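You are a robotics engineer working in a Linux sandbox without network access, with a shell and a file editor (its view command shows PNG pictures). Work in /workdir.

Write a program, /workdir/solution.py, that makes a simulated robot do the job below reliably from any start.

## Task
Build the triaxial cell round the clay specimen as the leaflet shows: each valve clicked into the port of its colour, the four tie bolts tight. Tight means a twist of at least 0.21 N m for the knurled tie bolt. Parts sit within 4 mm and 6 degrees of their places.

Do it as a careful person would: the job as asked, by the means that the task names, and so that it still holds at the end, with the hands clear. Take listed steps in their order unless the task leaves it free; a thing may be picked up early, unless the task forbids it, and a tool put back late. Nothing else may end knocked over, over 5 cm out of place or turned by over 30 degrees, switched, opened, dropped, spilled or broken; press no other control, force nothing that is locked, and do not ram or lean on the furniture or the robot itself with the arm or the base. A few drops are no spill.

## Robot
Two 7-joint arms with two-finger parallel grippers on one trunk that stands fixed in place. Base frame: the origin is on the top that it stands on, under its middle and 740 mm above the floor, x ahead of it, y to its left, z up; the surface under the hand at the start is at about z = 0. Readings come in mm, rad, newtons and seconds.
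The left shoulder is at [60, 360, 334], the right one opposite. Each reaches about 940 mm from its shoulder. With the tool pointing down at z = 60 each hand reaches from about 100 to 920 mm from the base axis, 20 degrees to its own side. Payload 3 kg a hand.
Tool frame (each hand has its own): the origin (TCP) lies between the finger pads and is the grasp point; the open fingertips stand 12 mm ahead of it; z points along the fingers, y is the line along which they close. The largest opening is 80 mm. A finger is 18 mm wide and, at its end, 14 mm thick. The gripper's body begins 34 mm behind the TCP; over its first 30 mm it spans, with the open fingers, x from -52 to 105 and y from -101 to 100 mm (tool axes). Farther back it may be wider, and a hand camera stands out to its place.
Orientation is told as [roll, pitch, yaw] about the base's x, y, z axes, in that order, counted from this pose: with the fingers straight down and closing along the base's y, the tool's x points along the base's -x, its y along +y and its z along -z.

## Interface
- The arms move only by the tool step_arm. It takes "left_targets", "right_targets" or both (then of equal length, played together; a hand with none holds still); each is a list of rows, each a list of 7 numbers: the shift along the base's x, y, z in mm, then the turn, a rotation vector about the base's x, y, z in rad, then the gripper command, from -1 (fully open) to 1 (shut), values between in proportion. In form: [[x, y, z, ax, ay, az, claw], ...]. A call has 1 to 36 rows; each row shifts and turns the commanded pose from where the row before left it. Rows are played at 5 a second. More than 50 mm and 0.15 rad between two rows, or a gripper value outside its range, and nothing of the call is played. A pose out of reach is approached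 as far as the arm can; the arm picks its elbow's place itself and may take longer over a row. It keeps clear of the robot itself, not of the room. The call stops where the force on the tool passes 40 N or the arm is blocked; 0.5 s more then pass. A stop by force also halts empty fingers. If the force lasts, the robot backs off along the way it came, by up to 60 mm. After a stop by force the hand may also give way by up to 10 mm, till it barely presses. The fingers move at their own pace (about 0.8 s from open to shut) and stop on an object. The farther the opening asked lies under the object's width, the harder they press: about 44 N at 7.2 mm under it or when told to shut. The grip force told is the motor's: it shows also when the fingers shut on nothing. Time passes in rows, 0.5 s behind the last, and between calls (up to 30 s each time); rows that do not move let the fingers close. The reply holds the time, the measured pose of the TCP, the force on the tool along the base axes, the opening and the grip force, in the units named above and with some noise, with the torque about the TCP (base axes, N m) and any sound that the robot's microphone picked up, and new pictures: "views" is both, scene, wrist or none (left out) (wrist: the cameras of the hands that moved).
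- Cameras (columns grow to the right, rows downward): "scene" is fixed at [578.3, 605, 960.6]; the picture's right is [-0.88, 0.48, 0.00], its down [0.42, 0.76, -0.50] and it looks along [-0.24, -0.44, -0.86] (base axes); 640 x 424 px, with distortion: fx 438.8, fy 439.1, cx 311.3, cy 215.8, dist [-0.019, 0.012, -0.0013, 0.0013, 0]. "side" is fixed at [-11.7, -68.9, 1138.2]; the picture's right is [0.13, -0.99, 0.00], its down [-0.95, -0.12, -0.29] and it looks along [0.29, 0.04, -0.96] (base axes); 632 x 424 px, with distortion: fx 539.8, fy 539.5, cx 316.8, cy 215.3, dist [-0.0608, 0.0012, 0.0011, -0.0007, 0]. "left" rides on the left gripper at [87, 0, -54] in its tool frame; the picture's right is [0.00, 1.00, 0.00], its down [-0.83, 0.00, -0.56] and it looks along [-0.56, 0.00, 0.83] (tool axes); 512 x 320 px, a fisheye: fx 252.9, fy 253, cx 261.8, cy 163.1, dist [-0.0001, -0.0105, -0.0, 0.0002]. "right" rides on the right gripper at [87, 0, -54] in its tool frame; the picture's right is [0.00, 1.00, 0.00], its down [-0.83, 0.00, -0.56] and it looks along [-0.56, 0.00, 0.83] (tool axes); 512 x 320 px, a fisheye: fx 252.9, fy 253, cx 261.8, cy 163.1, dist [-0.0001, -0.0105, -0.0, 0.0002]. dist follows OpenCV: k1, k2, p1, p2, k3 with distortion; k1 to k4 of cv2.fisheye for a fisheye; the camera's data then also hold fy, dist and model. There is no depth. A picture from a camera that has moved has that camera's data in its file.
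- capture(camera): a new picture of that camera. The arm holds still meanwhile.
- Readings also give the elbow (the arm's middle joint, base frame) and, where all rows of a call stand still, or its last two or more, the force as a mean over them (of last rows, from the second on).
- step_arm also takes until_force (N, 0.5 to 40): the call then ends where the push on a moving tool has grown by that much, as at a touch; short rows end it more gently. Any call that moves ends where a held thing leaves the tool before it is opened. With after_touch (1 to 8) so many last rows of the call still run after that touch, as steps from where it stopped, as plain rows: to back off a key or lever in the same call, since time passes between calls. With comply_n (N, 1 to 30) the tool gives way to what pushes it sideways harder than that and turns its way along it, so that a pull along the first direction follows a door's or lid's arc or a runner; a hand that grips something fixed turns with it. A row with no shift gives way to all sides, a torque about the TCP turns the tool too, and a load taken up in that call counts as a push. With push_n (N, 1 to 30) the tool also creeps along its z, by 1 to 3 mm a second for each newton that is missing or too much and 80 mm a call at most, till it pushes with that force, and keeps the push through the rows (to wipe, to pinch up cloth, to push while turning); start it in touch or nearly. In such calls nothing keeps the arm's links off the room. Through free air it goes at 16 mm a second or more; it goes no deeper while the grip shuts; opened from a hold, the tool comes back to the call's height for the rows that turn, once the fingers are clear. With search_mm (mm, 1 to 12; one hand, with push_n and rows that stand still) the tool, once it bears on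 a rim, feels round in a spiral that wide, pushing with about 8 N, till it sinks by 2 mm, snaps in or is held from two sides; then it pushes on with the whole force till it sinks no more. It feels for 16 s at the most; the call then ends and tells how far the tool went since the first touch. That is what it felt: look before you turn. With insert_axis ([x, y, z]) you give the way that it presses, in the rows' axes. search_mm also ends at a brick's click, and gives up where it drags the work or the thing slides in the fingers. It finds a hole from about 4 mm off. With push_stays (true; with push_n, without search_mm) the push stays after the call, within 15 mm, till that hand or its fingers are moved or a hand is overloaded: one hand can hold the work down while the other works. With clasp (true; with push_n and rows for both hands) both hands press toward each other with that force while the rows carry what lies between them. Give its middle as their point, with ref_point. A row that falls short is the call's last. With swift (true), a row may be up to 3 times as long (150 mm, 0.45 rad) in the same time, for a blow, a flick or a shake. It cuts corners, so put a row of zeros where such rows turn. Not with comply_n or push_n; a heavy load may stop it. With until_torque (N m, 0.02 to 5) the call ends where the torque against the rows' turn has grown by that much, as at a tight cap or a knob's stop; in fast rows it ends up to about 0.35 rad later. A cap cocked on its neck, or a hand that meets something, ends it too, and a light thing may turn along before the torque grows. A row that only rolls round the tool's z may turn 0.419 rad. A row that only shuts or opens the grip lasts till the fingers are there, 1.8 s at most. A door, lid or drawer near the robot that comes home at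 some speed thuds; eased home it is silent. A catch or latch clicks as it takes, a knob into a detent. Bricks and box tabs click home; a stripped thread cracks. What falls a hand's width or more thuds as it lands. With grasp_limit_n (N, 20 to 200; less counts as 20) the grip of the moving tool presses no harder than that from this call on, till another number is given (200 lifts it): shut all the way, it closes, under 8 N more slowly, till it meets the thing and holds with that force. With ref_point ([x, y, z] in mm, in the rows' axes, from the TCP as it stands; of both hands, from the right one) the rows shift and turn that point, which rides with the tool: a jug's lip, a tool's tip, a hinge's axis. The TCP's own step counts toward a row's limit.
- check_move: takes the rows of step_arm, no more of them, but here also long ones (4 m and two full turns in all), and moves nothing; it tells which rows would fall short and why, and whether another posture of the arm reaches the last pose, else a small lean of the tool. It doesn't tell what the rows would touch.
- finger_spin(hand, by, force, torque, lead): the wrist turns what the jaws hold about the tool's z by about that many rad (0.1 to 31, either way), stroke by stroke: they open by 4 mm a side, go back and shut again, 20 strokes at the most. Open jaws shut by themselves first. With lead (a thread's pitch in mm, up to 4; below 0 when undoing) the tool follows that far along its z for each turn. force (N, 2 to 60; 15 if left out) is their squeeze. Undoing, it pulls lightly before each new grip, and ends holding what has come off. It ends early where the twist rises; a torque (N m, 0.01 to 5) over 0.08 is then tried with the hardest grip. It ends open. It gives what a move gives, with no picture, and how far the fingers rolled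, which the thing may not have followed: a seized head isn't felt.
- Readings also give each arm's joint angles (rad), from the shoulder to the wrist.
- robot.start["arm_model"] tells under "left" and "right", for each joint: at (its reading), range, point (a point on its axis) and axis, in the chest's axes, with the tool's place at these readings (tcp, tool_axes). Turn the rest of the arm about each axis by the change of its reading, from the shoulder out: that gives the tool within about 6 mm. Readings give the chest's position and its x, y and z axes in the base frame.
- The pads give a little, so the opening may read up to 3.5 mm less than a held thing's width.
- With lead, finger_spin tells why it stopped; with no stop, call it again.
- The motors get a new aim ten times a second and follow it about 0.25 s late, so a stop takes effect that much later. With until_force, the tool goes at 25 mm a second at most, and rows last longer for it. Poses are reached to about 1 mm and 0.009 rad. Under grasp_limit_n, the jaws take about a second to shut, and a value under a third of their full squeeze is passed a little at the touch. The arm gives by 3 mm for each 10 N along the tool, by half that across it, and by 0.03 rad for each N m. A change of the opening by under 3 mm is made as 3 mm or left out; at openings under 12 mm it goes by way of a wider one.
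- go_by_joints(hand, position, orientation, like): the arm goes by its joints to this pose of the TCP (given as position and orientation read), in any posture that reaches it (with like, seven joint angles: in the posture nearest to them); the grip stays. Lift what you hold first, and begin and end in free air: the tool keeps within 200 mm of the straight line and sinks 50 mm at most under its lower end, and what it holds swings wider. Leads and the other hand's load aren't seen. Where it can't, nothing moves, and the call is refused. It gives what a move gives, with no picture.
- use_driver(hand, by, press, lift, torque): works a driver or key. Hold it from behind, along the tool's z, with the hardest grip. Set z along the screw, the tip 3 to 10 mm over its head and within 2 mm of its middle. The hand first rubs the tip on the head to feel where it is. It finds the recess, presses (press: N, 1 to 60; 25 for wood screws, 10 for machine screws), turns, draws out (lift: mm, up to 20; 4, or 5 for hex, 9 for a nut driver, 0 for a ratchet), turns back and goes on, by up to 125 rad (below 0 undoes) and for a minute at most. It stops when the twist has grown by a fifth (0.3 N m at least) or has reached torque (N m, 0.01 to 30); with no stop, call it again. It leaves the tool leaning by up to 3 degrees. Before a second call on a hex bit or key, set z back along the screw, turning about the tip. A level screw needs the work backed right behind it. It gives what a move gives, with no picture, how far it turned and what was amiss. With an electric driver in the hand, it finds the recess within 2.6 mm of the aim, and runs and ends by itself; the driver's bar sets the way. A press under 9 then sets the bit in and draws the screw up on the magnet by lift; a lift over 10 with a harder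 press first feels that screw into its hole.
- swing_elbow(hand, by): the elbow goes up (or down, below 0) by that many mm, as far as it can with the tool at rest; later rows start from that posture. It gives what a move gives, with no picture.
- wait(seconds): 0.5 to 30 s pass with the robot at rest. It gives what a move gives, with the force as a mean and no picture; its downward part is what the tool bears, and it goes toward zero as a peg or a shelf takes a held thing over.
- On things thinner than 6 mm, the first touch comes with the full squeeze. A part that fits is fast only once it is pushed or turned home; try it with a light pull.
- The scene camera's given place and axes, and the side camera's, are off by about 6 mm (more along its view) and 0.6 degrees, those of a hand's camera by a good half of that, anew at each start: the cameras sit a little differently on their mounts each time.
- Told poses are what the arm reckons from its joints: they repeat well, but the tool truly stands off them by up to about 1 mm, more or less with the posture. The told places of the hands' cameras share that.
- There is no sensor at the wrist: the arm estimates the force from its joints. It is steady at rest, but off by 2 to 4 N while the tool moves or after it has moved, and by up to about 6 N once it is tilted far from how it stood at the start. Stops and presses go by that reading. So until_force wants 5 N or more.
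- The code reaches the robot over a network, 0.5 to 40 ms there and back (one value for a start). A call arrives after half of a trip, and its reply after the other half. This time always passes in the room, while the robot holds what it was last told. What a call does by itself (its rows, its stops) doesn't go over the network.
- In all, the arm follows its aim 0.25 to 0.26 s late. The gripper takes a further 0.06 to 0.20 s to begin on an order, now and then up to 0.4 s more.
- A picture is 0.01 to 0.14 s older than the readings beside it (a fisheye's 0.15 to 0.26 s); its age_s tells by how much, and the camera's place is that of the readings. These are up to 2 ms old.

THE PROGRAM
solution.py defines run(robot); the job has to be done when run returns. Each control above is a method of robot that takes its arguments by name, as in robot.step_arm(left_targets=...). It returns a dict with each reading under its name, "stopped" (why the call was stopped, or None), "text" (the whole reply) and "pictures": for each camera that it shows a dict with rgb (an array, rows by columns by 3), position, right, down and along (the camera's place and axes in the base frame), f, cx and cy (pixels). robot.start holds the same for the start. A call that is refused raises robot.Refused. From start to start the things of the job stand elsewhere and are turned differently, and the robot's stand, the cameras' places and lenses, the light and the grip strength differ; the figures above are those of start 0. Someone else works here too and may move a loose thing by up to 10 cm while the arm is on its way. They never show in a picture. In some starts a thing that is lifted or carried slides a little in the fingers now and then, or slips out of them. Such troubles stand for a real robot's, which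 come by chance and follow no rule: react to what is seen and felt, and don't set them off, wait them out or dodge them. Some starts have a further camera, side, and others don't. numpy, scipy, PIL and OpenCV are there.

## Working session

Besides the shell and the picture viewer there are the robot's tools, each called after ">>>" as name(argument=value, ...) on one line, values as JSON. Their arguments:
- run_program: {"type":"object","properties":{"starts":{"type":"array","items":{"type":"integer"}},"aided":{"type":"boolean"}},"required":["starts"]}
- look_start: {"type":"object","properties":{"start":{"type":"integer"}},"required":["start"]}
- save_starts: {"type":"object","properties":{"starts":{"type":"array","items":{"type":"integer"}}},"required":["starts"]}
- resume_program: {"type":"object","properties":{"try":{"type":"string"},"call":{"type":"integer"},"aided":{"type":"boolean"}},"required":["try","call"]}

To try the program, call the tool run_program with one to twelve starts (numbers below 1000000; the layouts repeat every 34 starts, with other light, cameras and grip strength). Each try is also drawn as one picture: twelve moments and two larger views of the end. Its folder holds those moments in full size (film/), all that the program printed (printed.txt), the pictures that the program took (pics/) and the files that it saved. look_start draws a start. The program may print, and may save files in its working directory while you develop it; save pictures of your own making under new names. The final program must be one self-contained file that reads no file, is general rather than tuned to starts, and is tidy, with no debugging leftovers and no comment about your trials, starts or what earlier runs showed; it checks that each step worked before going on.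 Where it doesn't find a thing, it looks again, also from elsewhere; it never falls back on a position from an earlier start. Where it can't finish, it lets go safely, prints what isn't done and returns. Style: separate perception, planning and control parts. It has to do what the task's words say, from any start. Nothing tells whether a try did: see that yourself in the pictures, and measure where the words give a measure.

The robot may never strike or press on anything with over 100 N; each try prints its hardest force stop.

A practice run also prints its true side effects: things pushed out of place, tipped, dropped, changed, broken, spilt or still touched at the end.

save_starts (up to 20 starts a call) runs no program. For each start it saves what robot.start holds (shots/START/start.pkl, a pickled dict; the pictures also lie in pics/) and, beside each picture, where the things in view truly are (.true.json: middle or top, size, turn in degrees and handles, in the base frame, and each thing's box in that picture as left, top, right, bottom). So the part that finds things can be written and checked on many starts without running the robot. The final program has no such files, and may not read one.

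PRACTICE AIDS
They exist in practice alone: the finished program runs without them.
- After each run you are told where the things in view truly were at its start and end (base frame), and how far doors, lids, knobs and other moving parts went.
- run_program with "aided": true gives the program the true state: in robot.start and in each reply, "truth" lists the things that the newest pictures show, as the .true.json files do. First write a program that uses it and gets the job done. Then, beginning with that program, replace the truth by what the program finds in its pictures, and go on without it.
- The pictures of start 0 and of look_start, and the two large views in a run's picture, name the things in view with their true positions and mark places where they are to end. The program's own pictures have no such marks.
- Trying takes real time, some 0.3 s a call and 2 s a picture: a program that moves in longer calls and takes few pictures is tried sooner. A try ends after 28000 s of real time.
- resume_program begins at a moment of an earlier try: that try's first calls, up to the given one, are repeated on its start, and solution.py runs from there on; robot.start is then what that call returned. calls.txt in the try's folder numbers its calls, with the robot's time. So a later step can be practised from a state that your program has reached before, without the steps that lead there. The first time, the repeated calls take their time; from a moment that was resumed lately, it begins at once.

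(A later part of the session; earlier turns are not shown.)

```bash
        way = tool.p - arm.pose.p
        arm.feel(way + beyond * unit(way), force, speed)
        self.check_grip(arm)
        return dot(tool.p - arm.pose.p, unit(way))

    def leave(self, arm):
        """Takes the hand back out the way it came in."""
        if arm.way_out:
            point, direction = arm.way_out
            arm.glide(arm.pose.shifted(direction * dot(point - arm.pose.p, direction)), 80)
            arm.way_out = None

    # ---- looking ----

    def survey(self, yaw=0.0):
        """Pictures of the whole table, taken from above everything on it."""
        views = []
        self.things["unseen"] = Pose()
        try:
            for arm in self.arms:
                self.park(self.rig.other(arm))
                arm.set_opening(arm.OPEN)
                side, own = arm.chain.side, []
                for x, y in SURVEY_POINTS[::side]:
                    self.go(arm, viewing_options(arm.eye, vec(x, side * y, 0), 430, side * yaw, 0.3 + abs(yaw)))
                    own.append(self.rig.look(arm))
                arm.eye.white = np.median([view.table_colour() for view in own], axis=0)
                views += own
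        finally:
            del self.things["unseen"]
        return views

    def calibrate(self, arm):
        """Turns the hand round above the base, at two heights, to learn how its camera sits."""
        self.park(self.rig.other(arm))
        base, views = self.things["base"], []
        for height, yaws in ((260, (-3, -1, 1, 3)), (130, (3.4, 1.2, -1.2, -3.4))):
            for yaw in yaws:
                for plan in self.plans(arm, hovering_options(base([0, -24, 0]), height, yaw * np.pi / 4))[:1]:
                    self.travel(arm, plan.entry)
                    views.append(self.of(self.rig.look(arm), "base"))
        fit = calibrate(views, base)
        if fit is None or fit.quality < 0.7:
            raise Trouble(f"the {arm.hand} camera's pictures of the base do not agree")
        self.things["base"] = fit.pose
        return fit

    def get_bearings(self):
        """Finds all things on the table, and learns how the two cameras sit."""
        views = self.survey()
        stock = take_stock(views)
        if len(stock) <= len(STOCK):
            views += self.survey(np.pi / 2)
            stock = take_stock(views)
        if not {"base", "leaflet", "bolt rack"} <= set(stock):
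            raise Trouble("the base, the leaflet or the bolt rack is not seen")
        self.things.update(stock)
        for arm in self.arms[::-1]:
            self.calibrate(arm)
        self.things.update(take_stock(views), base=self.things["base"])

    def of(self, view, name):
        """The view as far as nothing else hides that part in it."""
        loads = {arm.load: arm.pose * arm.held for arm in self.arms if arm.load}
        return view.behind(solids_of({**self.things, **loads}, [name]))

    def note(self, name, pose):
        """Notes where a part is; what is fitted to the base goes along with it."""
        if name == "base":
            moved = pose * self.things["base"].inverse()
            self.things.update({part: moved * self.things[part] for part in self.fitted})
        self.things[name] = pose
        self.lost.pop(name, None)

    def locate(self, view, name):
        """Finds a resting part in a close view, at its known place or not far from it."""
        view, known = self.of(view, name), self.things[name]
        fit = measure([view], name, known, reach=6)
        pose = fit.pose if fit.quality > 0.5 else find([view], name, self.things, known.p, 130)
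        if pose is None:
            self.lost[name] = known.p
            raise Trouble(f"the {name} is not where it was")
        self.note(name, pose)
        return pose

    def seek(self, name):
        """Looks for a part round where it was last, from several sides, and then all over the table."""
        if name != "base":
            self.things.pop(name, None)
        pose = None
        if name in self.lost:
            near = self.lost[name] * [1, 1, 0]
            free = [arm for arm in self.arms if not arm.load]
            arm = min(free, key=lambda arm: norm(arm.chain.shoulder - near))
            self.park(self.rig.other(arm))
            arm.set_opening(arm.OPEN)
            views = []
            for yaw in (0, 2.1, -2.1):
                self.go(arm, viewing_options(arm.eye, near + 50 * heading(yaw + np.pi), 310, yaw, 1.0))
                views.append(self.of(self.rig.look(arm), name))
            pose = find(views, name, self.things, near, 190, anyhow=True)
        for yaw in (0.0, np.pi / 2) if not any(arm.load for arm in self.arms) else ():
            if pose is None:
                views = [self.of(view, name) for view in self.survey(yaw)]
                pose = find(views, name, self.things, TABLE_MIDDLE, TABLE_REACH, anyhow=True)
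        if pose is None:
            raise Trouble(f"the {name} is not to be found")
        self.note(name, pose)

    # ---- grasping and letting go ----

    def check_grip(self, arm):
        if not arm.holds:
            raise Trouble(f"the {arm.load} has left the hand")

    def check_load(self, arm, view):
        """Makes sure that the hand still holds its load, and sees how it lies there now."""
        self.check_grip(arm)
        fit = measure_held(view, arm.load, arm.held)
        if fit.quality > 0.3:
            arm.held = fit.pose

    def grasp(self, arm, name, pose, grip):
        tool = arm.pose
        arm.set_opening(0, grip.force)
        width = arm.opening
        if abs(width - grip.width) > 3 if grip.width else width < 5:
            arm.set_opening(grip.opening)
            raise Trouble(f"the jaws shut to {width:.0f} mm on the {name}")
        arm.load, arm.grip, arm.held = name, grip._replace(width=width), closed_on(tool, pose, grip)

    def let_go(self, arm):
        """Opens the jaws; returns where that leaves the load."""
        pose = arm.pose * arm.held
        arm.set_opening(arm.grip.release)
        arm.load = None
        return pose

    def pick(self, name, options_for):
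        """Picks a part up by the best of options_for(pose), after a close look; returns the arm."""
        for _ in range(4):
            planned = self.things[name]
            plan = self.best_for_either(options_for(planned), name)
            if plan is None:
                raise Trouble(f"no hand has room at the {name}")
            arm, grip = self.enter(plan), plan.option.note
            pose = self.locate(self.rig.look(arm), name)
            shift = pose(grip.height * EZ) - planned(grip.height * EZ)
            if norm(shift) < 4 and angle_between(planned.axis, pose.axis) < 0.15:
                break
        else:
            raise Trouble(f"the {name} does not keep its place")
        swing = rotvec_of(turn_onto(planned.axis, pose.axis))
        try:
            self.approach(arm, plan.option.way[0].nudged(vec(shift, swing)), guarded=26)
            self.grasp(arm, name, pose, grip)
        except Trouble:
            arm.shunned.append(plan.inner)
            raise
        del self.things[name]
        self.leave(arm)
        self.check_grip(arm)
        return arm

    def set_aside(self, arm):
        """Puts the load down on an open stretch of table."""
        name = arm.load
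        self.park(self.rig.other(arm))
        spots = free_spots(self.rig.room(arm), arm.pose, name, arm.held, arm.carried(arm.grip.release, load=False))
        tool = self.go(arm, spots, opening=arm.grip.release, load=False).way[0]
        self.approach(arm, tool, short=20)
        self.lower(arm, tool, speed=15)
        pose = self.let_go(arm)
        self.things[name] = settled(name, pose)
        self.leave(arm)
        self.locate(self.rig.look(arm), name)

    def hand_over(self, giver):
        """Passes a part that is held low to the other hand, which takes its top; returns that arm."""
        taker, name = self.rig.other(giver), giver.load
        grip = GRIPS[kind_of(name)]
        self.check_load(giver, self.rig.look(giver))
        for _ in range(3):
            held = giver.held
            grip = grip._replace(height=max(grip.height, giver.grip.height + 24, held.inverse().p[2] + 24))
            for offer in self.plans(giver, offering_options(held, grip.height, giver.chain.side)):
                tool = offer.option.way[0]
                takes = self.plans(taker, taking_options(tool, tool * held, grip), [name], grip.opening, other_q=offer.inner)
                if takes:
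                    break
            else:
                self.set_aside(giver)
                raise Trouble(f"the hands have no room to pass the {name}")
            self.travel(giver, offer.inner)
            self.check_load(giver, self.rig.look(giver))
            if angle_between(held.axis, giver.held.axis) < 0.12:
                break
        taker.set_opening(grip.opening)
        self.travel(taker, takes[0].entry)
        view = self.rig.look(taker)
        self.check_grip(giver)
        pose = measure([view], name, giver.pose * giver.held, vec(1.5, 1.5, 1.5, 0.01, 0.01, 0.01), reach=6).pose
        take = min((o.way[0] for o in taking_options(giver.pose, pose, grip)), key=lambda t: norm(taker.pose.twist_to(t)[3:]))
        self.approach(taker, take, -take.axis, guarded=18)
        self.grasp(taker, name, pose, grip)
        self.let_go(giver)
        giver.way_out = WayOut(backed_off(giver.pose).p, -giver.pose.axis)
        self.leave(giver)
        self.leave(taker)
        return taker

    def take(self, name):
        """Gets a part into a hand, by its top; returns the arm."""
        arm = next((arm for arm in self.arms if arm.load == name), None)
        if arm and arm.grip.width and arm.held.axis[2] < -0.85:
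            return arm
        if arm and abs(arm.held.axis[1]) > 0.7:
            self.set_aside(arm)
            arm = None
        if arm is None:
            if name not in self.things:
                self.seek(name)
            for _ in range(3 if kind_of(name) == "valve" else 0):
                plan = self.best_for_either(grasps(name, self.things[name]), name)
                if plan and plan.cost < 7 or abs(self.things[name].axis[2]) > 0.8:
                    break
                self.set_aside(self.pick(name, pinches))
            arm = self.pick(name, lambda pose: grasps(name, pose))
        return arm if arm.held.axis[2] < -0.7 else self.hand_over(arm)

    def recover(self):
        """Brings the hands back into free air after a trouble, and looks for what has gone astray."""
        for arm in sorted(self.arms, key=lambda arm: arm.way_out is None):
            arm.rest()
            if arm.load and not arm.holds:
                self.lost[arm.load], arm.load = arm.pose.p, None
            if not arm.load and arm.asked_opening == 0:
                arm.set_opening(arm.grip.release)
            self.leave(arm)
        for name in list(self.lost):
            self.seek(name)


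E
cat > src/k_steps.py <<'E'
# Where each stacked part's underside comes to rest, and the height that it must clear to get there.
SEATS = {"ring": (22.0, 44), "stone 1": (44.0, 44), "specimen": (50.4, 50.4), "stone 2": (126.4, 126.4),
         "cap": (132.8, 132.8), "chamber": (27.0, 154), "plate": (161.0, 167)}
VALVE_SEAT = 12.0
THREAD_START = 19.3
PITCH = 1.25
IN_PLACE = vec(3, 3, 0.3, 0, 0, 0.05)


class Builder(Workshop):
    """The steps of the leaflet."""

    def refit(self, view, name):
        """The pose of the base or of a part on it, brought up to date if there is a view."""
        if view:
            self.locate(view, "base")
            if name != "base":
                fit = measure([self.of(view, name)], name, self.things[name], IN_PLACE)
                if fit.quality > 0.4:
                    self.things[name] = fit.pose
        return self.things[name]

    def seat_on(self, name, point):
        """A seat is a function from a view, or None, to a point and the direction up from it."""
        return lambda view: (self.refit(view, name)(point), EZ)

    def bring(self, arm, seat, lift):
        """Carries the load to that high above its seat, and returns the tool pose that sets it there."""
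        self.park(self.rig.other(arm))
        beneath = [name for name in ["base"] + self.fitted if kind_of(name) not in ("valve", "bolt")]
        for _ in range(3):
            yaw = self.things["base"].yaw if arm.load == "plate" else None
            planned = self.go(arm, setting_options(arm.held, seat(None)[0], lift, yaw), without=beneath, load=False).way[0]
            tool = self.aim(arm, planned, seat)
            change = planned.twist_to(tool)
            if norm(change[:3]) < 12 and norm(change[3:]) < 0.2:
                return tool
        raise Trouble(f"the {arm.load} does not come to its place")

    def aim(self, arm, tool, seat):
        """Corrects a tool pose for setting the load on its seat, by a picture of both."""
        view = self.rig.look(arm)
        self.check_load(arm, view)
        point, axis = seat(view)
        return aligned(tool, arm.held, point, axis, self.things["base"].yaw if arm.load == "plate" else None)

    def thread(self, arm, seat, depth, mouth=9.0):
        """Feeds the load's end into an opening that lies depth above its seat; returns the seated tool pose."""
        tool = self.bring(arm, seat, depth + 35)
        self.approach(arm, tool, tool.R @ arm.held.axis, depth + 7)
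        tool = self.aim(arm, tool, seat)
        axis = tool.R @ arm.held.axis
        arm.settle(tool.shifted((depth + 7) * axis), 0.3)
        if self.lower(arm, tool.shifted((depth - mouth) * axis)) > mouth - 2.5:
            arm.feel_for_hole(3)
            self.check_grip(arm)
            if dot(arm.pose.p - tool.p, axis) > depth - 1.5:
                raise Trouble(f"the {arm.load} does not find its way in")
        return tool.shifted(arm.pose.p - tool.p - axis * dot(arm.pose.p - tool.p, axis))

    def release(self, arm, height):
        """Lets go of a part on the cell, and checks in a picture that it sits there."""
        name, pose = arm.load, self.let_go(arm)
        self.things[name] = Pose.flat(vec(pose.p[:2], height), pose.yaw)
        self.fitted.append(name)
        self.leave(arm)
        self.refit(self.rig.look(arm), name)

    def fit_valve(self, name):
        arm = self.take(name)
        port = vec(PORTS[VALVES.index(name)][:2], VALVE_SEAT)
        self.rig.sounds.clear()
        tool = self.thread(arm, self.seat_on("base", port), DECK + 0.6 - VALVE_SEAT, 5.5)
        for _ in range(10):
            if any("snap" in sound for sound in self.rig.sounds):
                break
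            arm.shift(vec(0, 0, -2, 0, 0, 0), 10)
        else:
            raise Trouble(f"the {name} does not click")
        self.release(arm, VALVE_SEAT)

    def stack(self, name):
        arm = self.take(name)
        height, clears = SEATS[name]
        let_go_at = SPIGOT_TOP + 0.7 if name == "ring" else height
        seat = self.seat_on("chamber", 134 * EZ) if name == "plate" else self.seat_on("base", let_go_at * EZ)
        tool = self.bring(arm, seat, clears - let_go_at + 35)
        self.approach(arm, tool, short=clears - let_go_at + 7)
        tool = self.aim(arm, tool, seat)
        arm.settle(tool.shifted((clears - let_go_at + 7) * EZ))
        if name == "chamber" and self.lower(arm, tool.shifted(12 * EZ), 8, speed=25) < 2:
            arm.settle(tool.shifted(12 * EZ))
        if self.lower(arm, tool, beyond=0 if name == "ring" else 1.5) > 2.5:
            raise Trouble(f"the {name} does not go down to its seat")
        self.release(arm, height)

    def bolt_seat(self, hole):
        """The line from a threaded hole of the base through the plate's hole above it."""
        def seat(view):
            above = self.refit(view, "plate")(BOLT_HOLES + PLATE_FACE * EZ)
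            thread = self.things["base"](hole + THREAD_START * EZ)
            return thread, unit(above[norm(above - thread).argmin()] - thread)
        return seat

    def insert_bolt(self, name):
        arm = self.take(name)
        tool = self.thread(arm, self.bolt_seat(BOLT_HOLES[BOLTS.index(name)]), SEATS["plate"][0] + PLATE_FACE - THREAD_START)
        self.lower(arm, tool.shifted(10 * tool.R @ arm.held.axis), 10, speed=25)
        if self.lower(arm, tool, beyond=1.5, speed=6) > 2:
            raise Trouble(f"the {name} does not reach its thread")
        self.release(arm, THREAD_START)

    def wind(self, name, turns, force, step, torque=None):
        """Screws a bolt down by so many turns or until the torque; returns the angle that it took."""
        grip = GRIPS["bolt"]
        head = self.things[name](grip.height * EZ)
        plan = self.best_for_either(winding_options(head, (4.4, 3.2, 2.0) if turns > 1 else (2.0,)), name)
        if plan is None:
            raise Trouble(f"no hand has room to turn the {name}")
        arm, stroke = self.enter(plan), plan.option.note.angle
        tool = plan.option.way[-2].shifted(self.refit(self.rig.look(arm), name)(grip.height * EZ) - head)
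        self.approach(arm, tool, guarded=22)
        done = 0.0
        while True:
            arm.set_opening(0, force)
            start = arm.pose
            stopped = arm.roll(min(stroke, turns * 2 * np.pi - done), step, **({"until_torque": torque} if torque else {}))
            angle = (start.yaw - arm.pose.yaw + 0.1) % (2 * np.pi) - 0.1
            if torque:
                arm.rest()
                arm.log_state()
            arm.set_opening(grip.release)
            done += angle
            sunk = -PITCH * angle / (2 * np.pi) * EZ
            tool, self.things[name] = tool.shifted(sunk), self.things[name].shifted(sunk)
            if stopped or done > turns * 2 * np.pi - 0.2:
                break
            arm.roll(-angle)
            arm.settle(tool)
        self.leave(arm)
        return done

    def fit_piston(self, name):
        arm = self.take(name)
        tool = self.thread(arm, self.seat_on("plate", -14 * EZ), 60)
        self.lower(arm, tool.shifted(10 * EZ), 8, speed=25)
        self.lower(arm, tool, 5, beyond=5, speed=4)
        self.release(arm, (arm.pose * arm.held).p[2])

    def fit_anvil(self, name):
        arm = self.take(name)
        tool = self.thread(arm, self.seat_on("piston", 108.5 * EZ), 6.5, 6.0)
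        self.release(arm, tool(arm.held.p)[2])

    def persist(self, step, *arguments):
        """Does a step; after a trouble it puts things right and tries again."""
        for attempt in range(5):
            try:
                if attempt:
                    self.recover()
                return step(*arguments)
            except Trouble as trouble:
                print(f"trouble: {trouble}")
        raise Trouble("too many troubles")


def run(robot):
    job = Builder(robot)
    job.persist(job.get_bearings)
    for name in VALVES:
        job.persist(job.fit_valve, name)
    for name in SEATS:
        job.persist(job.stack, name)
    for name in BOLTS:
        job.persist(job.insert_bolt, name)
    for turns, force, step, torque in ((4.8, 20, 0.4, None), (3, 200, 0.12, 0.15), (1, 200, 0.06, 0.3), (1, 200, 0.06, 0.3)):
        for name in BOLTS:
            job.persist(job.wind, name, turns, force, step, torque)
    job.persist(job.fit_piston, "piston")
    job.persist(job.fit_anvil, "anvil")
E
python3 - <<'E'
import sys; sys.path.insert(0,'/workdir/dev')
from edit import sub
sub('src/d4_stock.py','def take_stock','''def settled(name, pose):
    """The rest on the table that a part comes to when it is let go at that pose."""
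    rests = [rest.pose for rest in look_of(name).rests[::-1]]
    rest = min(rests, key=lambda rest: abs(rest.axis[2] - pose.axis[2]))
    middle = SHAPES[kind_of(name)][0].pose.p
    yaw = bearing(pose.axis) if abs(rest.axis[2]) < 0.8 else pose.yaw - rest.yaw
    turned = Pose.flat([0, 0, 0], yaw) * rest
    return turned.shifted((pose(middle) - turned(middle)) * [1, 1, 0])


def take_stock''')
sub('dev/hooks.py',"def print_(*a): log('>>',*a)","def print(*a,**k): __import__('builtins').print(*a,**k) if k else log('>>',*a)")
E
cat > tmp/x.py <<'E'
for n in('fit_valve','set_aside','stack','hand_over','insert_bolt','wind','fit_piston','fit_anvil','seek','recover'): traced(Builder,n)
traced(Builder,'wind',lambda s,r,*a,**k:f'angle {r:.2f}')
traced(Builder,'lower',lambda s,r,*a,**k:f'short {r:.1f}')
Arm.log_state=lambda a: log('    state',state(a),[(t['centre'],t['yaw']) for t in a.rig.reply.get('truth') or [] if t['name'].startswith('knur')])
E
./build.sh dev/hooks.py tmp/x.py; cd dev; sed -i "s/valve_grasps(j.things\[n\])/grasps(n,j.things[n])/; s/tool,held,a.carried/tool,n,held,a.carried/" t_pinch.py offplan.py; python3 t_pinch.py 019_start28; cat > t_seek.py <<'E'
from off2 import *
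import time
r=Run('019_start46'); v=r.view(31); t=time.time(); T=v.things
p=find([v.behind(solids_of(T))],'valve red',T,v.tool.p,130,True); print(p.p,p.axis,time.time()-t)
V=[r.view(i) for i in range(12)]; t=time.time(); S=take_stock(V); print(time.time()-t,[n for n in STOCK if n not in S],max(norm(S[n].p-v.things[n].p) for n in S if n in v.things and not n.startswith(('bolt','stone'))))
E
python3 t_seek.py
```

```text
2151 solution.py
valve red ('right', np.float64(2.5)) | pinch 1293 ('right', np.float64(2.5), np.float64(0.0), array([24.,  0., 54.]), np.float64(-90.0)) 0.3 0.1 8.3
     155 2.5969248149392277 [ 0.   25.    1.46  0.    0.    0.  ] 0.7429089546203613
valve blue None | pinch 1293 ('right', np.float64(7.4), np.float64(2.8), array([27.,  0., 54.]), np.float64(-60.0)) 0.0 0.1 1.5
     73 4.395807977301852 [-45.92 110.87   1.21   0.     0.     0.  ] 0.6817784309387207
valve green ('left', np.float64(0.7)) | pinch 1293 ('right', np.float64(0.5), np.float64(0.1), array([27.,  0., 30.]), np.float64(-180.0)) 0.2 0.1 2.2
     49 2.691532855340333 [-73.91 -30.61   0.72   0.     0.     0.8 ] 0.6998794078826904
valve yellow ('right', np.float64(3.1)) | pinch 1293 ('left', np.float64(0.6), np.float64(0.1), array([27.,  0., 30.]), np.float64(-180.0)) 0.1 0.1 2.2
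     54 2.221288622372192 [-56.57  56.57   0.72   0.     0.     0.8 ] 0.5913243293762207
[297.41 -97.45  47.  ] [ 0. -0. -1.] 0.608522891998291
24.77005648612976 [] 3.0050053637622667
```

```bash
cd /workdir && ls && wc -l src/*.py && cat build.sh && ls runs | tail -20
```

```text
__pycache__
build.sh
dev
pics
runs
shots
solution.py
src
start0
tmp
   17 src/a_head.py
  145 src/b_geom.py
   55 src/c_parts.py
  171 src/d1_view.py
  165 src/d2_looks.py
  175 src/d3_find.py
   56 src/d4_stock.py
  168 src/e_kin.py
  239 src/f_plan.py
  200 src/g_moves.py
  175 src/h_ctrl.py
  322 src/j_job.py
  180 src/k_steps.py
 2068 total
#!/bin/bash
# usage: build.sh [extra files...]  (no arguments: the final file)
cd /workdir; cat src/*.py "$@" > solution.py; python3 -m py_compile solution.py && wc -l solution.py
009_start28
010_start28
011_start28
012_start28
013_start28
014_start28
015_start28
016_start34
016_start38
016_start39
016_start40
016_start44
016_start45
016_start46
016_start59
017_start46
018_start28
019_start28
019_start46
020_start28
```

```bash
cd /workdir && cat src/a_head.py src/b_geom.py src/c_parts.py src/d1_view.py
```

```text
"""Build the triaxial cell round the clay specimen, in the leaflet's order.

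The file has five parts: the parts' dimensions and plain geometry, perception,
planning, control, and the job itself.  Lengths are in mm, angles in rad.
"""
import copy
import itertools
from collections import namedtuple

import cv2
import numpy as np
from scipy import ndimage
from scipy.optimize import least_squares
from scipy.sparse.csgraph import dijkstra
from scipy.spatial.distance import cdist
from scipy.spatial.transform import Rotation

# ============================================================================
# Geometry
# ============================================================================

EX, EY, EZ = np.eye(3)
TOOL_DOWN = np.diag([-1.0, 1.0, -1.0])


def vec(*values):
    return np.hstack(values).astype(float)


def unit(v):
    return v / np.maximum(np.linalg.norm(v, axis=-1, keepdims=True), 1e-12)


def dot(a, b):
    return np.sum(a * b, axis=-1)


def norm(v):
    return np.linalg.norm(v, axis=-1)


def wrap(angle, period=2 * np.pi):
    return (angle + period / 2) % period - period / 2


def turn(rotvec):
    return Rotation.from_rotvec(np.asarray(rotvec, float)).as_matrix()


def rotvec_of(matrix):
    return Rotation.from_matrix(matrix).as_rotvec()


def heading(angle):
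    return np.stack([np.cos(angle), np.sin(angle), np.zeros_like(angle)], -1)


def bearing(v):
    return np.arctan2(v[..., 1], v[..., 0])


def across(axis):
    """Two unit vectors square to an axis and to each other."""
    first = unit(np.cross(EY if abs(axis[1]) < 0.9 else EX, axis))
    return first, np.cross(axis, first)


def angle_between(a, b):
    return np.arctan2(norm(np.cross(a, b)), dot(a, b))


def turn_onto(a, b):
    """The smallest rotation that takes direction a to direction b."""
    return turn(unit(np.cross(a, b)) * angle_between(a, b))


class Pose:
    """A rigid motion: position p and rotation matrix R."""

    def __init__(self, p=(0, 0, 0), R=np.eye(3)):
        self.p, self.R = np.array(p, float), np.array(R, float)

    @staticmethod
    def flat(p, yaw=0.0):
        return Pose(p, turn(EZ * yaw))

    @staticmethod
    def tool(p, yaw=0.0, tilt=0.0):
        """Fingers down; yaw is where the hand's camera faces, and tilt lifts that camera."""
        return Pose(p, turn(EZ * yaw) @ turn(EY * tilt) @ TOOL_DOWN)

    def __mul__(self, other):
        return Pose(self(other.p), self.R @ other.R)

    def __call__(self, points):
        return np.asarray(points, float) @ self.R.T + self.p

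    def inverse(self):
        return Pose(-self.R.T @ self.p, self.R.T)

    def shifted(self, by):
        return Pose(self.p + by, self.R)

    def nudged(self, twist):
        """Shifted by twist[:3] and turned about its origin by twist[3:], in outer axes."""
        return Pose(self.p + twist[:3], turn(twist[3:]) @ self.R)

    def twist_to(self, other):
        return vec(other.p - self.p, rotvec_of(other.R @ self.R.T))

    @property
    def axis(self):
        return self.R[:, 2]

    @property
    def yaw(self):
        return bearing(self.R[:, 0])


def circle(radius, z=0.0, count=12):
    return radius * heading(np.linspace(0, 2 * np.pi, count, endpoint=False)) + z * EZ


class Solid(namedtuple("Solid", "pose half rounding")):
    """A box whose outline is grown by a rounding radius: a block or a cylinder."""

    @staticmethod
    def block(x, y, z):
        low, high = np.array([x, y, z], float).T
        return Solid(Pose((low + high) / 2), (high - low) / 2, 0.0)

    @staticmethod
    def cylinder(radius, bottom, top):
        return Solid(Pose([0, 0, (bottom + top) / 2]), vec(0, 0, (top - bottom) / 2), radius)

    def at(self, pose):
        return self._replace(pose=pose * self.pose)

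    def distance(self, points):
        d = np.abs((points - self.pose.p) @ self.pose.R) - self.half
        x, y, z = d[..., 0], d[..., 1], d[..., 2]
        flat = np.hypot(np.maximum(x, 0), np.maximum(y, 0)) + np.minimum(np.maximum(x, y), 0) - self.rounding
        return np.hypot(np.maximum(flat, 0), np.maximum(z, 0)) + np.minimum(np.maximum(flat, z), 0)

    def first_hit(self, eye, rays, grown=0.0):
        """How many times each ray goes from the eye to the solid, grown by that much."""
        start = (eye - self.pose.p) @ self.pose.R
        rays = rays @ self.pose.R + 1e-9
        half = self.half + self.rounding * vec(1, 1, 0) + grown
        enters, leaves = 0.0, np.inf
        for k in range(3):
            middle, spread = -start[k] / rays[..., k], np.abs(half[k] / rays[..., k])
            enters, leaves = np.maximum(enters, middle - spread), np.minimum(leaves, middle + spread)
        if self.rounding:
            flat = rays[..., 0] ** 2 + rays[..., 1] ** 2
            middle = -rays[..., :2] @ start[:2] / flat
            spread = middle ** 2 - (start[:2] @ start[:2] - half[0] ** 2) / flat
            spread = np.sign(spread) * np.sqrt(np.abs(spread))
            enters, leaves = np.maximum(enters, middle - spread), np.minimum(leaves, middle + spread)
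        return np.where(enters < leaves, enters, np.inf)


# ============================================================================
# The parts.  Each has its origin in the middle of its underside and z upward.
# ============================================================================

COLOURS = ("red", "blue", "green", "yellow")
VALVES = [f"valve {colour}" for colour in COLOURS]
BOLTS = [f"bolt {number}" for number in (1, 2, 3, 4)]
DECK = 22.0
SPIGOT_TOP = 33.0
PEDESTAL_TOP = 44.0
PORTS = np.array([[x, -92.0, DECK] for x in (-57, -19, 19, 57)])
BOLT_HOLES = np.array([[x, y, 0.0] for x, y in ((-44, -44), (44, 44), (44, -44), (-44, 44))])
PLATE_FACE = 18.0
RACK_HOLES = np.array([[x, 0.0, 0.0] for x in (-100, -50, 0, 50, 100)])
LEAFLET_FACE = Pose(R=turn(-EY * 0.96))

# Round parts as (radius, bottom, top) sections.
TURNED = {
    "valve": [(4, 0, 12), (8, 12, 32), (10, 32, 47)],
    "ring": [(46.5, 0, 5)],
    "stone": [(19, 0, 6.4)],
    "specimen": [(19, 0, 76)],
    "cap": [(19, 0, 21)],
    "chamber": [(46, 0, 140)],
    "bolt": [(4, 0, 167), (14, 167, 191)],
    "piston": [(6, 0, 115)],
    "anvil": [(13, 0, 22)],
}
SHAPES = {kind: [Solid.cylinder(*s) for s in sections] for kind, sections in TURNED.items()}
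SHAPES.update({
    "base": [Solid.block((-75, 75), (-112, 64), (0, DECK)), Solid.cylinder(39, 0, SPIGOT_TOP),
             Solid.cylinder(19, 0, PEDESTAL_TOP)],
    "plate": [Solid.block((-57, 57), (-57, 57), (0, PLATE_FACE)), Solid.cylinder(16, 0, 46)],
    "tray": [Solid.block((-125, 125), (-50, 50), (0, 8))],
    "valve stand": [Solid.block((-90, 90), (-22, 22), (0, 22))],
    "bolt rack": [Solid.block((-125, 125), (-30, 30), (0, 50))],
    "unseen": [Solid.block((150, 900), (-800, 800), (0, 270))],
    "leaflet": [Solid.block((0, 310), (-212, 212), (-250, 0)).at(LEAFLET_FACE)],
})


def kind_of(name):
    """'valve red' is a valve and 'stone 2' a stone."""
    return name if name in SHAPES else name.split()[0]


def opaque(name):
    """The solids of a part that hide what is behind them."""
    return [] if name in ("ring", "chamber") else SHAPES[kind_of(name)]


def solids_of(things, without=()):
    return [s.at(pose) for name, pose in things.items() if name not in without for s in SHAPES[kind_of(name)]]


# ============================================================================
# Perception: pictures
# ============================================================================

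FAR_OFF = 1e4


def told_camera(picture):
    axes = np.array([picture["right"], picture["down"], picture["along"]], float).T
    return Pose(picture["position"], Rotation.from_matrix(axes).as_matrix())


def ramp(value, start, end):
    return np.clip((value - start) / (end - start), 0, 1)


# Ranges of hue, saturation and brightness, with the table taken as plain grey of brightness 1.
PAINTS = {
    "red": ((-10, 13), (0.35, 2), (0.2, 9)),
    "brown": ((17, 27), (0.42, 2), (0.15, 9)),
    "wood": ((29, 37), (0.28, 0.62), (0.3, 9)),
    "yellow": ((41, 56), (0.35, 2), (0.25, 9)),
    "green": ((110, 155), (0.28, 2), (0.2, 9)),
    "blue": ((208, 232), (0.4, 2), (0.2, 9)),
    "cream": ((35, 68), (0.09, 0.24), (0.9, 9)),
    "paper": ((30, 90), (0.08, 0.3), (0.45, 9)),
    "dark": ((-400, 400), (-1, 0.3), (-1, 0.62)),
    "grey": ((-400, 400), (-1, 0.12), (0.65, 9)),
}


def gripper_blocks(opening):
    """The parts of a gripper that its own camera sees, as x, y, z ranges in the tool frame."""
    blocks = [((-54, 23), vec(y, y + 26), (-60, -32)) for y in range(-104, 104, 26)]
    for side in (1, -1):
        inner = opening / 2
        blocks.append(((-10, 11), side * vec(inner - 1.5, inner + 16), (-14, 14.5)))
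        blocks.append(((-12, 12.5), side * vec(inner + 2, inner + 22), (-22, -4)))
        blocks.append(((-13, 13.5), side * vec(inner + 4, inner + 30), (-34, -14)))
    return blocks


class View:
    """A picture from a hand's fisheye camera, with the camera's place."""

    def __init__(self, picture, eye, opening, robot_spheres):
        self.eye, self.told = eye, told_camera(picture)
        self.focus, self.centre = vec(picture["f"], picture["fy"]), vec(picture["cx"], picture["cy"])
        self.lens = vec(np.array(picture["dist"])[::-1], 1)
        self.rgb = picture["rgb"]
        self.layers = {}
        self.depth = self._free_depth(opening, robot_spheres)
        self.clear = self.depth == FAR_OFF

    @property
    def camera(self):
        return self.told * self.eye.correction

    @property
    def tool(self):
        return self.told * self.eye.mount.inverse()

    def pixels(self, points, camera=None):
        camera = camera or self.camera
        local = (points - camera.p) @ camera.R
        radius = np.hypot(local[..., 0], local[..., 1]) + 1e-9
        angle = np.arctan2(radius, local[..., 2])
        bent = angle * np.polyval(self.lens, np.minimum(angle, 1.4) ** 2)
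        return self.centre + self.focus * local[..., :2] * (bent / radius)[..., None]

    def _free_depth(self, opening, robot_spheres):
        """How far each pixel sees before it meets the robot; the lens's black corners see nothing."""
        depth, camera = np.full(self.rgb.shape[:2], FAR_OFF, np.float32), self.camera
        outlines = []
        for *centre, radius in robot_spheres:
            towards = centre - camera.p
            if angle_between(towards, camera.axis) < 1.5:
                outlines.append((norm(towards), centre + circle(1.1 * radius)[:, :2] @ np.array(across(unit(towards)))))
        for block in np.sort(gripper_blocks(opening)) + vec(-1, 1) * (0 if self.eye.calibrated else 5):
            outlines.append((0.0, self.tool(list(itertools.product(*block)))))
        for distance, outline in sorted(outlines, key=lambda o: -o[0]):
            cv2.fillConvexPoly(depth, cv2.convexHull(self.pixels(outline).round().astype(np.int32)), float(distance))
        rows, columns = np.indices(depth.shape)
        depth[np.hypot(columns - self.centre[0], rows - self.centre[1]) > 1.03 * self.focus[0]] = 0
        depth[[0, 1, -2, -1]] = depth[:, [0, 1, -2, -1]] = 0
        return depth

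    def rays(self, pixels):
        """Unit vectors from the camera through the pixels."""
        flat = (pixels - self.centre) / self.focus
        angles = np.linspace(0, 1.4, 100)
        angle = np.interp(norm(flat), angles * np.polyval(self.lens, angles ** 2), angles)[..., None]
        return np.concatenate([unit(flat) * np.sin(angle), np.cos(angle)], -1) @ self.camera.R.T

    def behind(self, solids):
        """The same view, knowing that these solids hide a part of it."""
        rows, columns = self.clear.shape
        rays = self.rays(np.dstack(np.meshgrid(np.arange(0.5, columns, 2), np.arange(0.5, rows, 2))))
        depth, eye = np.full(rays.shape[:2], FAR_OFF, np.float32), self.camera.p
        for solid in solids:
            size, towards = norm(solid.half + solid.rounding * vec(1, 0, 0)) + 3, solid.pose.p - eye
            near = rays @ towards > np.sqrt(max(towards @ towards - size ** 2, 0)) - size * (norm(towards) < size)
            depth[near] = np.minimum(depth[near], solid.first_hit(eye, rays[near], 1.5))
        view = copy.copy(self)
        view.depth = np.minimum(self.depth, cv2.resize(depth, (columns, rows), interpolation=cv2.INTER_NEAREST))
        return view

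    def sample(self, image, pixels, how=cv2.INTER_LINEAR):
        """The image's values at an array (..., 2) of pixels."""
        flat = pixels.reshape(-1, 2).astype(np.float32)
        width = 1024
        padded = np.zeros((-(-len(flat) // width) * width or width, 2), np.float32)
        padded[:len(flat)] = flat
        values = cv2.remap(image, padded.reshape(-1, width, 2), None, how)
        return values.reshape(len(padded), -1)[:len(flat)].reshape(pixels.shape[:-1] + image.shape[2:])

    def sees(self, points, pixels=None):
        pixels = self.pixels(points) if pixels is None else pixels
        return self.sample(self.depth, pixels, cv2.INTER_NEAREST) > np.maximum(norm(points - self.camera.p) - 5, 0)

    def mm_per_pixel(self, point):
        return norm(point - self.camera.p) / self.focus[0]

    def table_colour(self):
        """The colour that most of the picture has."""
        return np.median(self.rgb[self.clear], axis=0)

    def layer(self, name):
        """The picture balanced to a grey table, or a measure taken of that."""
        if name not in self.layers:
            self.layers[name] = self._make_layer(name).astype(np.float32)
        return self.layers[name]

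    def _make_layer(self, name):
        if name == "balanced":
            image = self.rgb / self.eye.white
            grey = self.clear & (np.ptp(image, axis=-1) < 0.12 * image.max(-1))
            return image / np.percentile(image[grey] if grey.any() else image, 60)
        if name == "contrast":
            red, green, blue = np.moveaxis(np.sqrt(self.layer("balanced") + 0.05), -1, 0)
            return cv2.GaussianBlur(np.dstack([(red + green + blue) / 1.5, 1.5 * (red - green), red + green - 2 * blue]), None, 0.7)
        if name == "grain":
            dx, dy = (cv2.Sobel(self.layer("contrast"), -1, *order, scale=1 / 8) for order in ((1, 0), (0, 1)))
            tensor = cv2.GaussianBlur(np.dstack([dot(dx, dx) - dot(dy, dy), 2 * dot(dx, dy), dot(dx, dx) + dot(dy, dy)]), None, 0.8)
            return tensor[..., :2] / (tensor[..., 2:] + 0.025 ** 2)
        if name == "edgy":
            return norm(self.layer("grain"))
        if name == "hsv":
            return cv2.cvtColor(cv2.GaussianBlur(self.layer("balanced"), None, 0.7), cv2.COLOR_RGB2HSV)
        hue, saturation, value = np.moveaxis(self.layer("hsv"), -1, 0)
        measures = ((hue + 60) % 360 - 60, saturation, value)
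        match = 1.0
        for measure, (low, high), soft in zip(measures, PAINTS[name], (4, 0.07, 0.15)):
            match = match * ramp(measure, low - soft, low) * ramp(measure, high + soft, high)
        return match


class Eye:
    """A hand's camera: where it is said to sit on the tool, and how far off that is."""

    def __init__(self):
        self.mounts = []
        self.correction, self.calibrated = Pose(), False
        self.white = np.ones(3)

    def note(self, tool, picture):
        self.mounts.append(tool.inverse() * told_camera(picture))
        turns = Rotation.from_matrix([m.R for m in self.mounts])
        self.mount = Pose(np.mean([m.p for m in self.mounts], 0), turns.mean().as_matrix())
```

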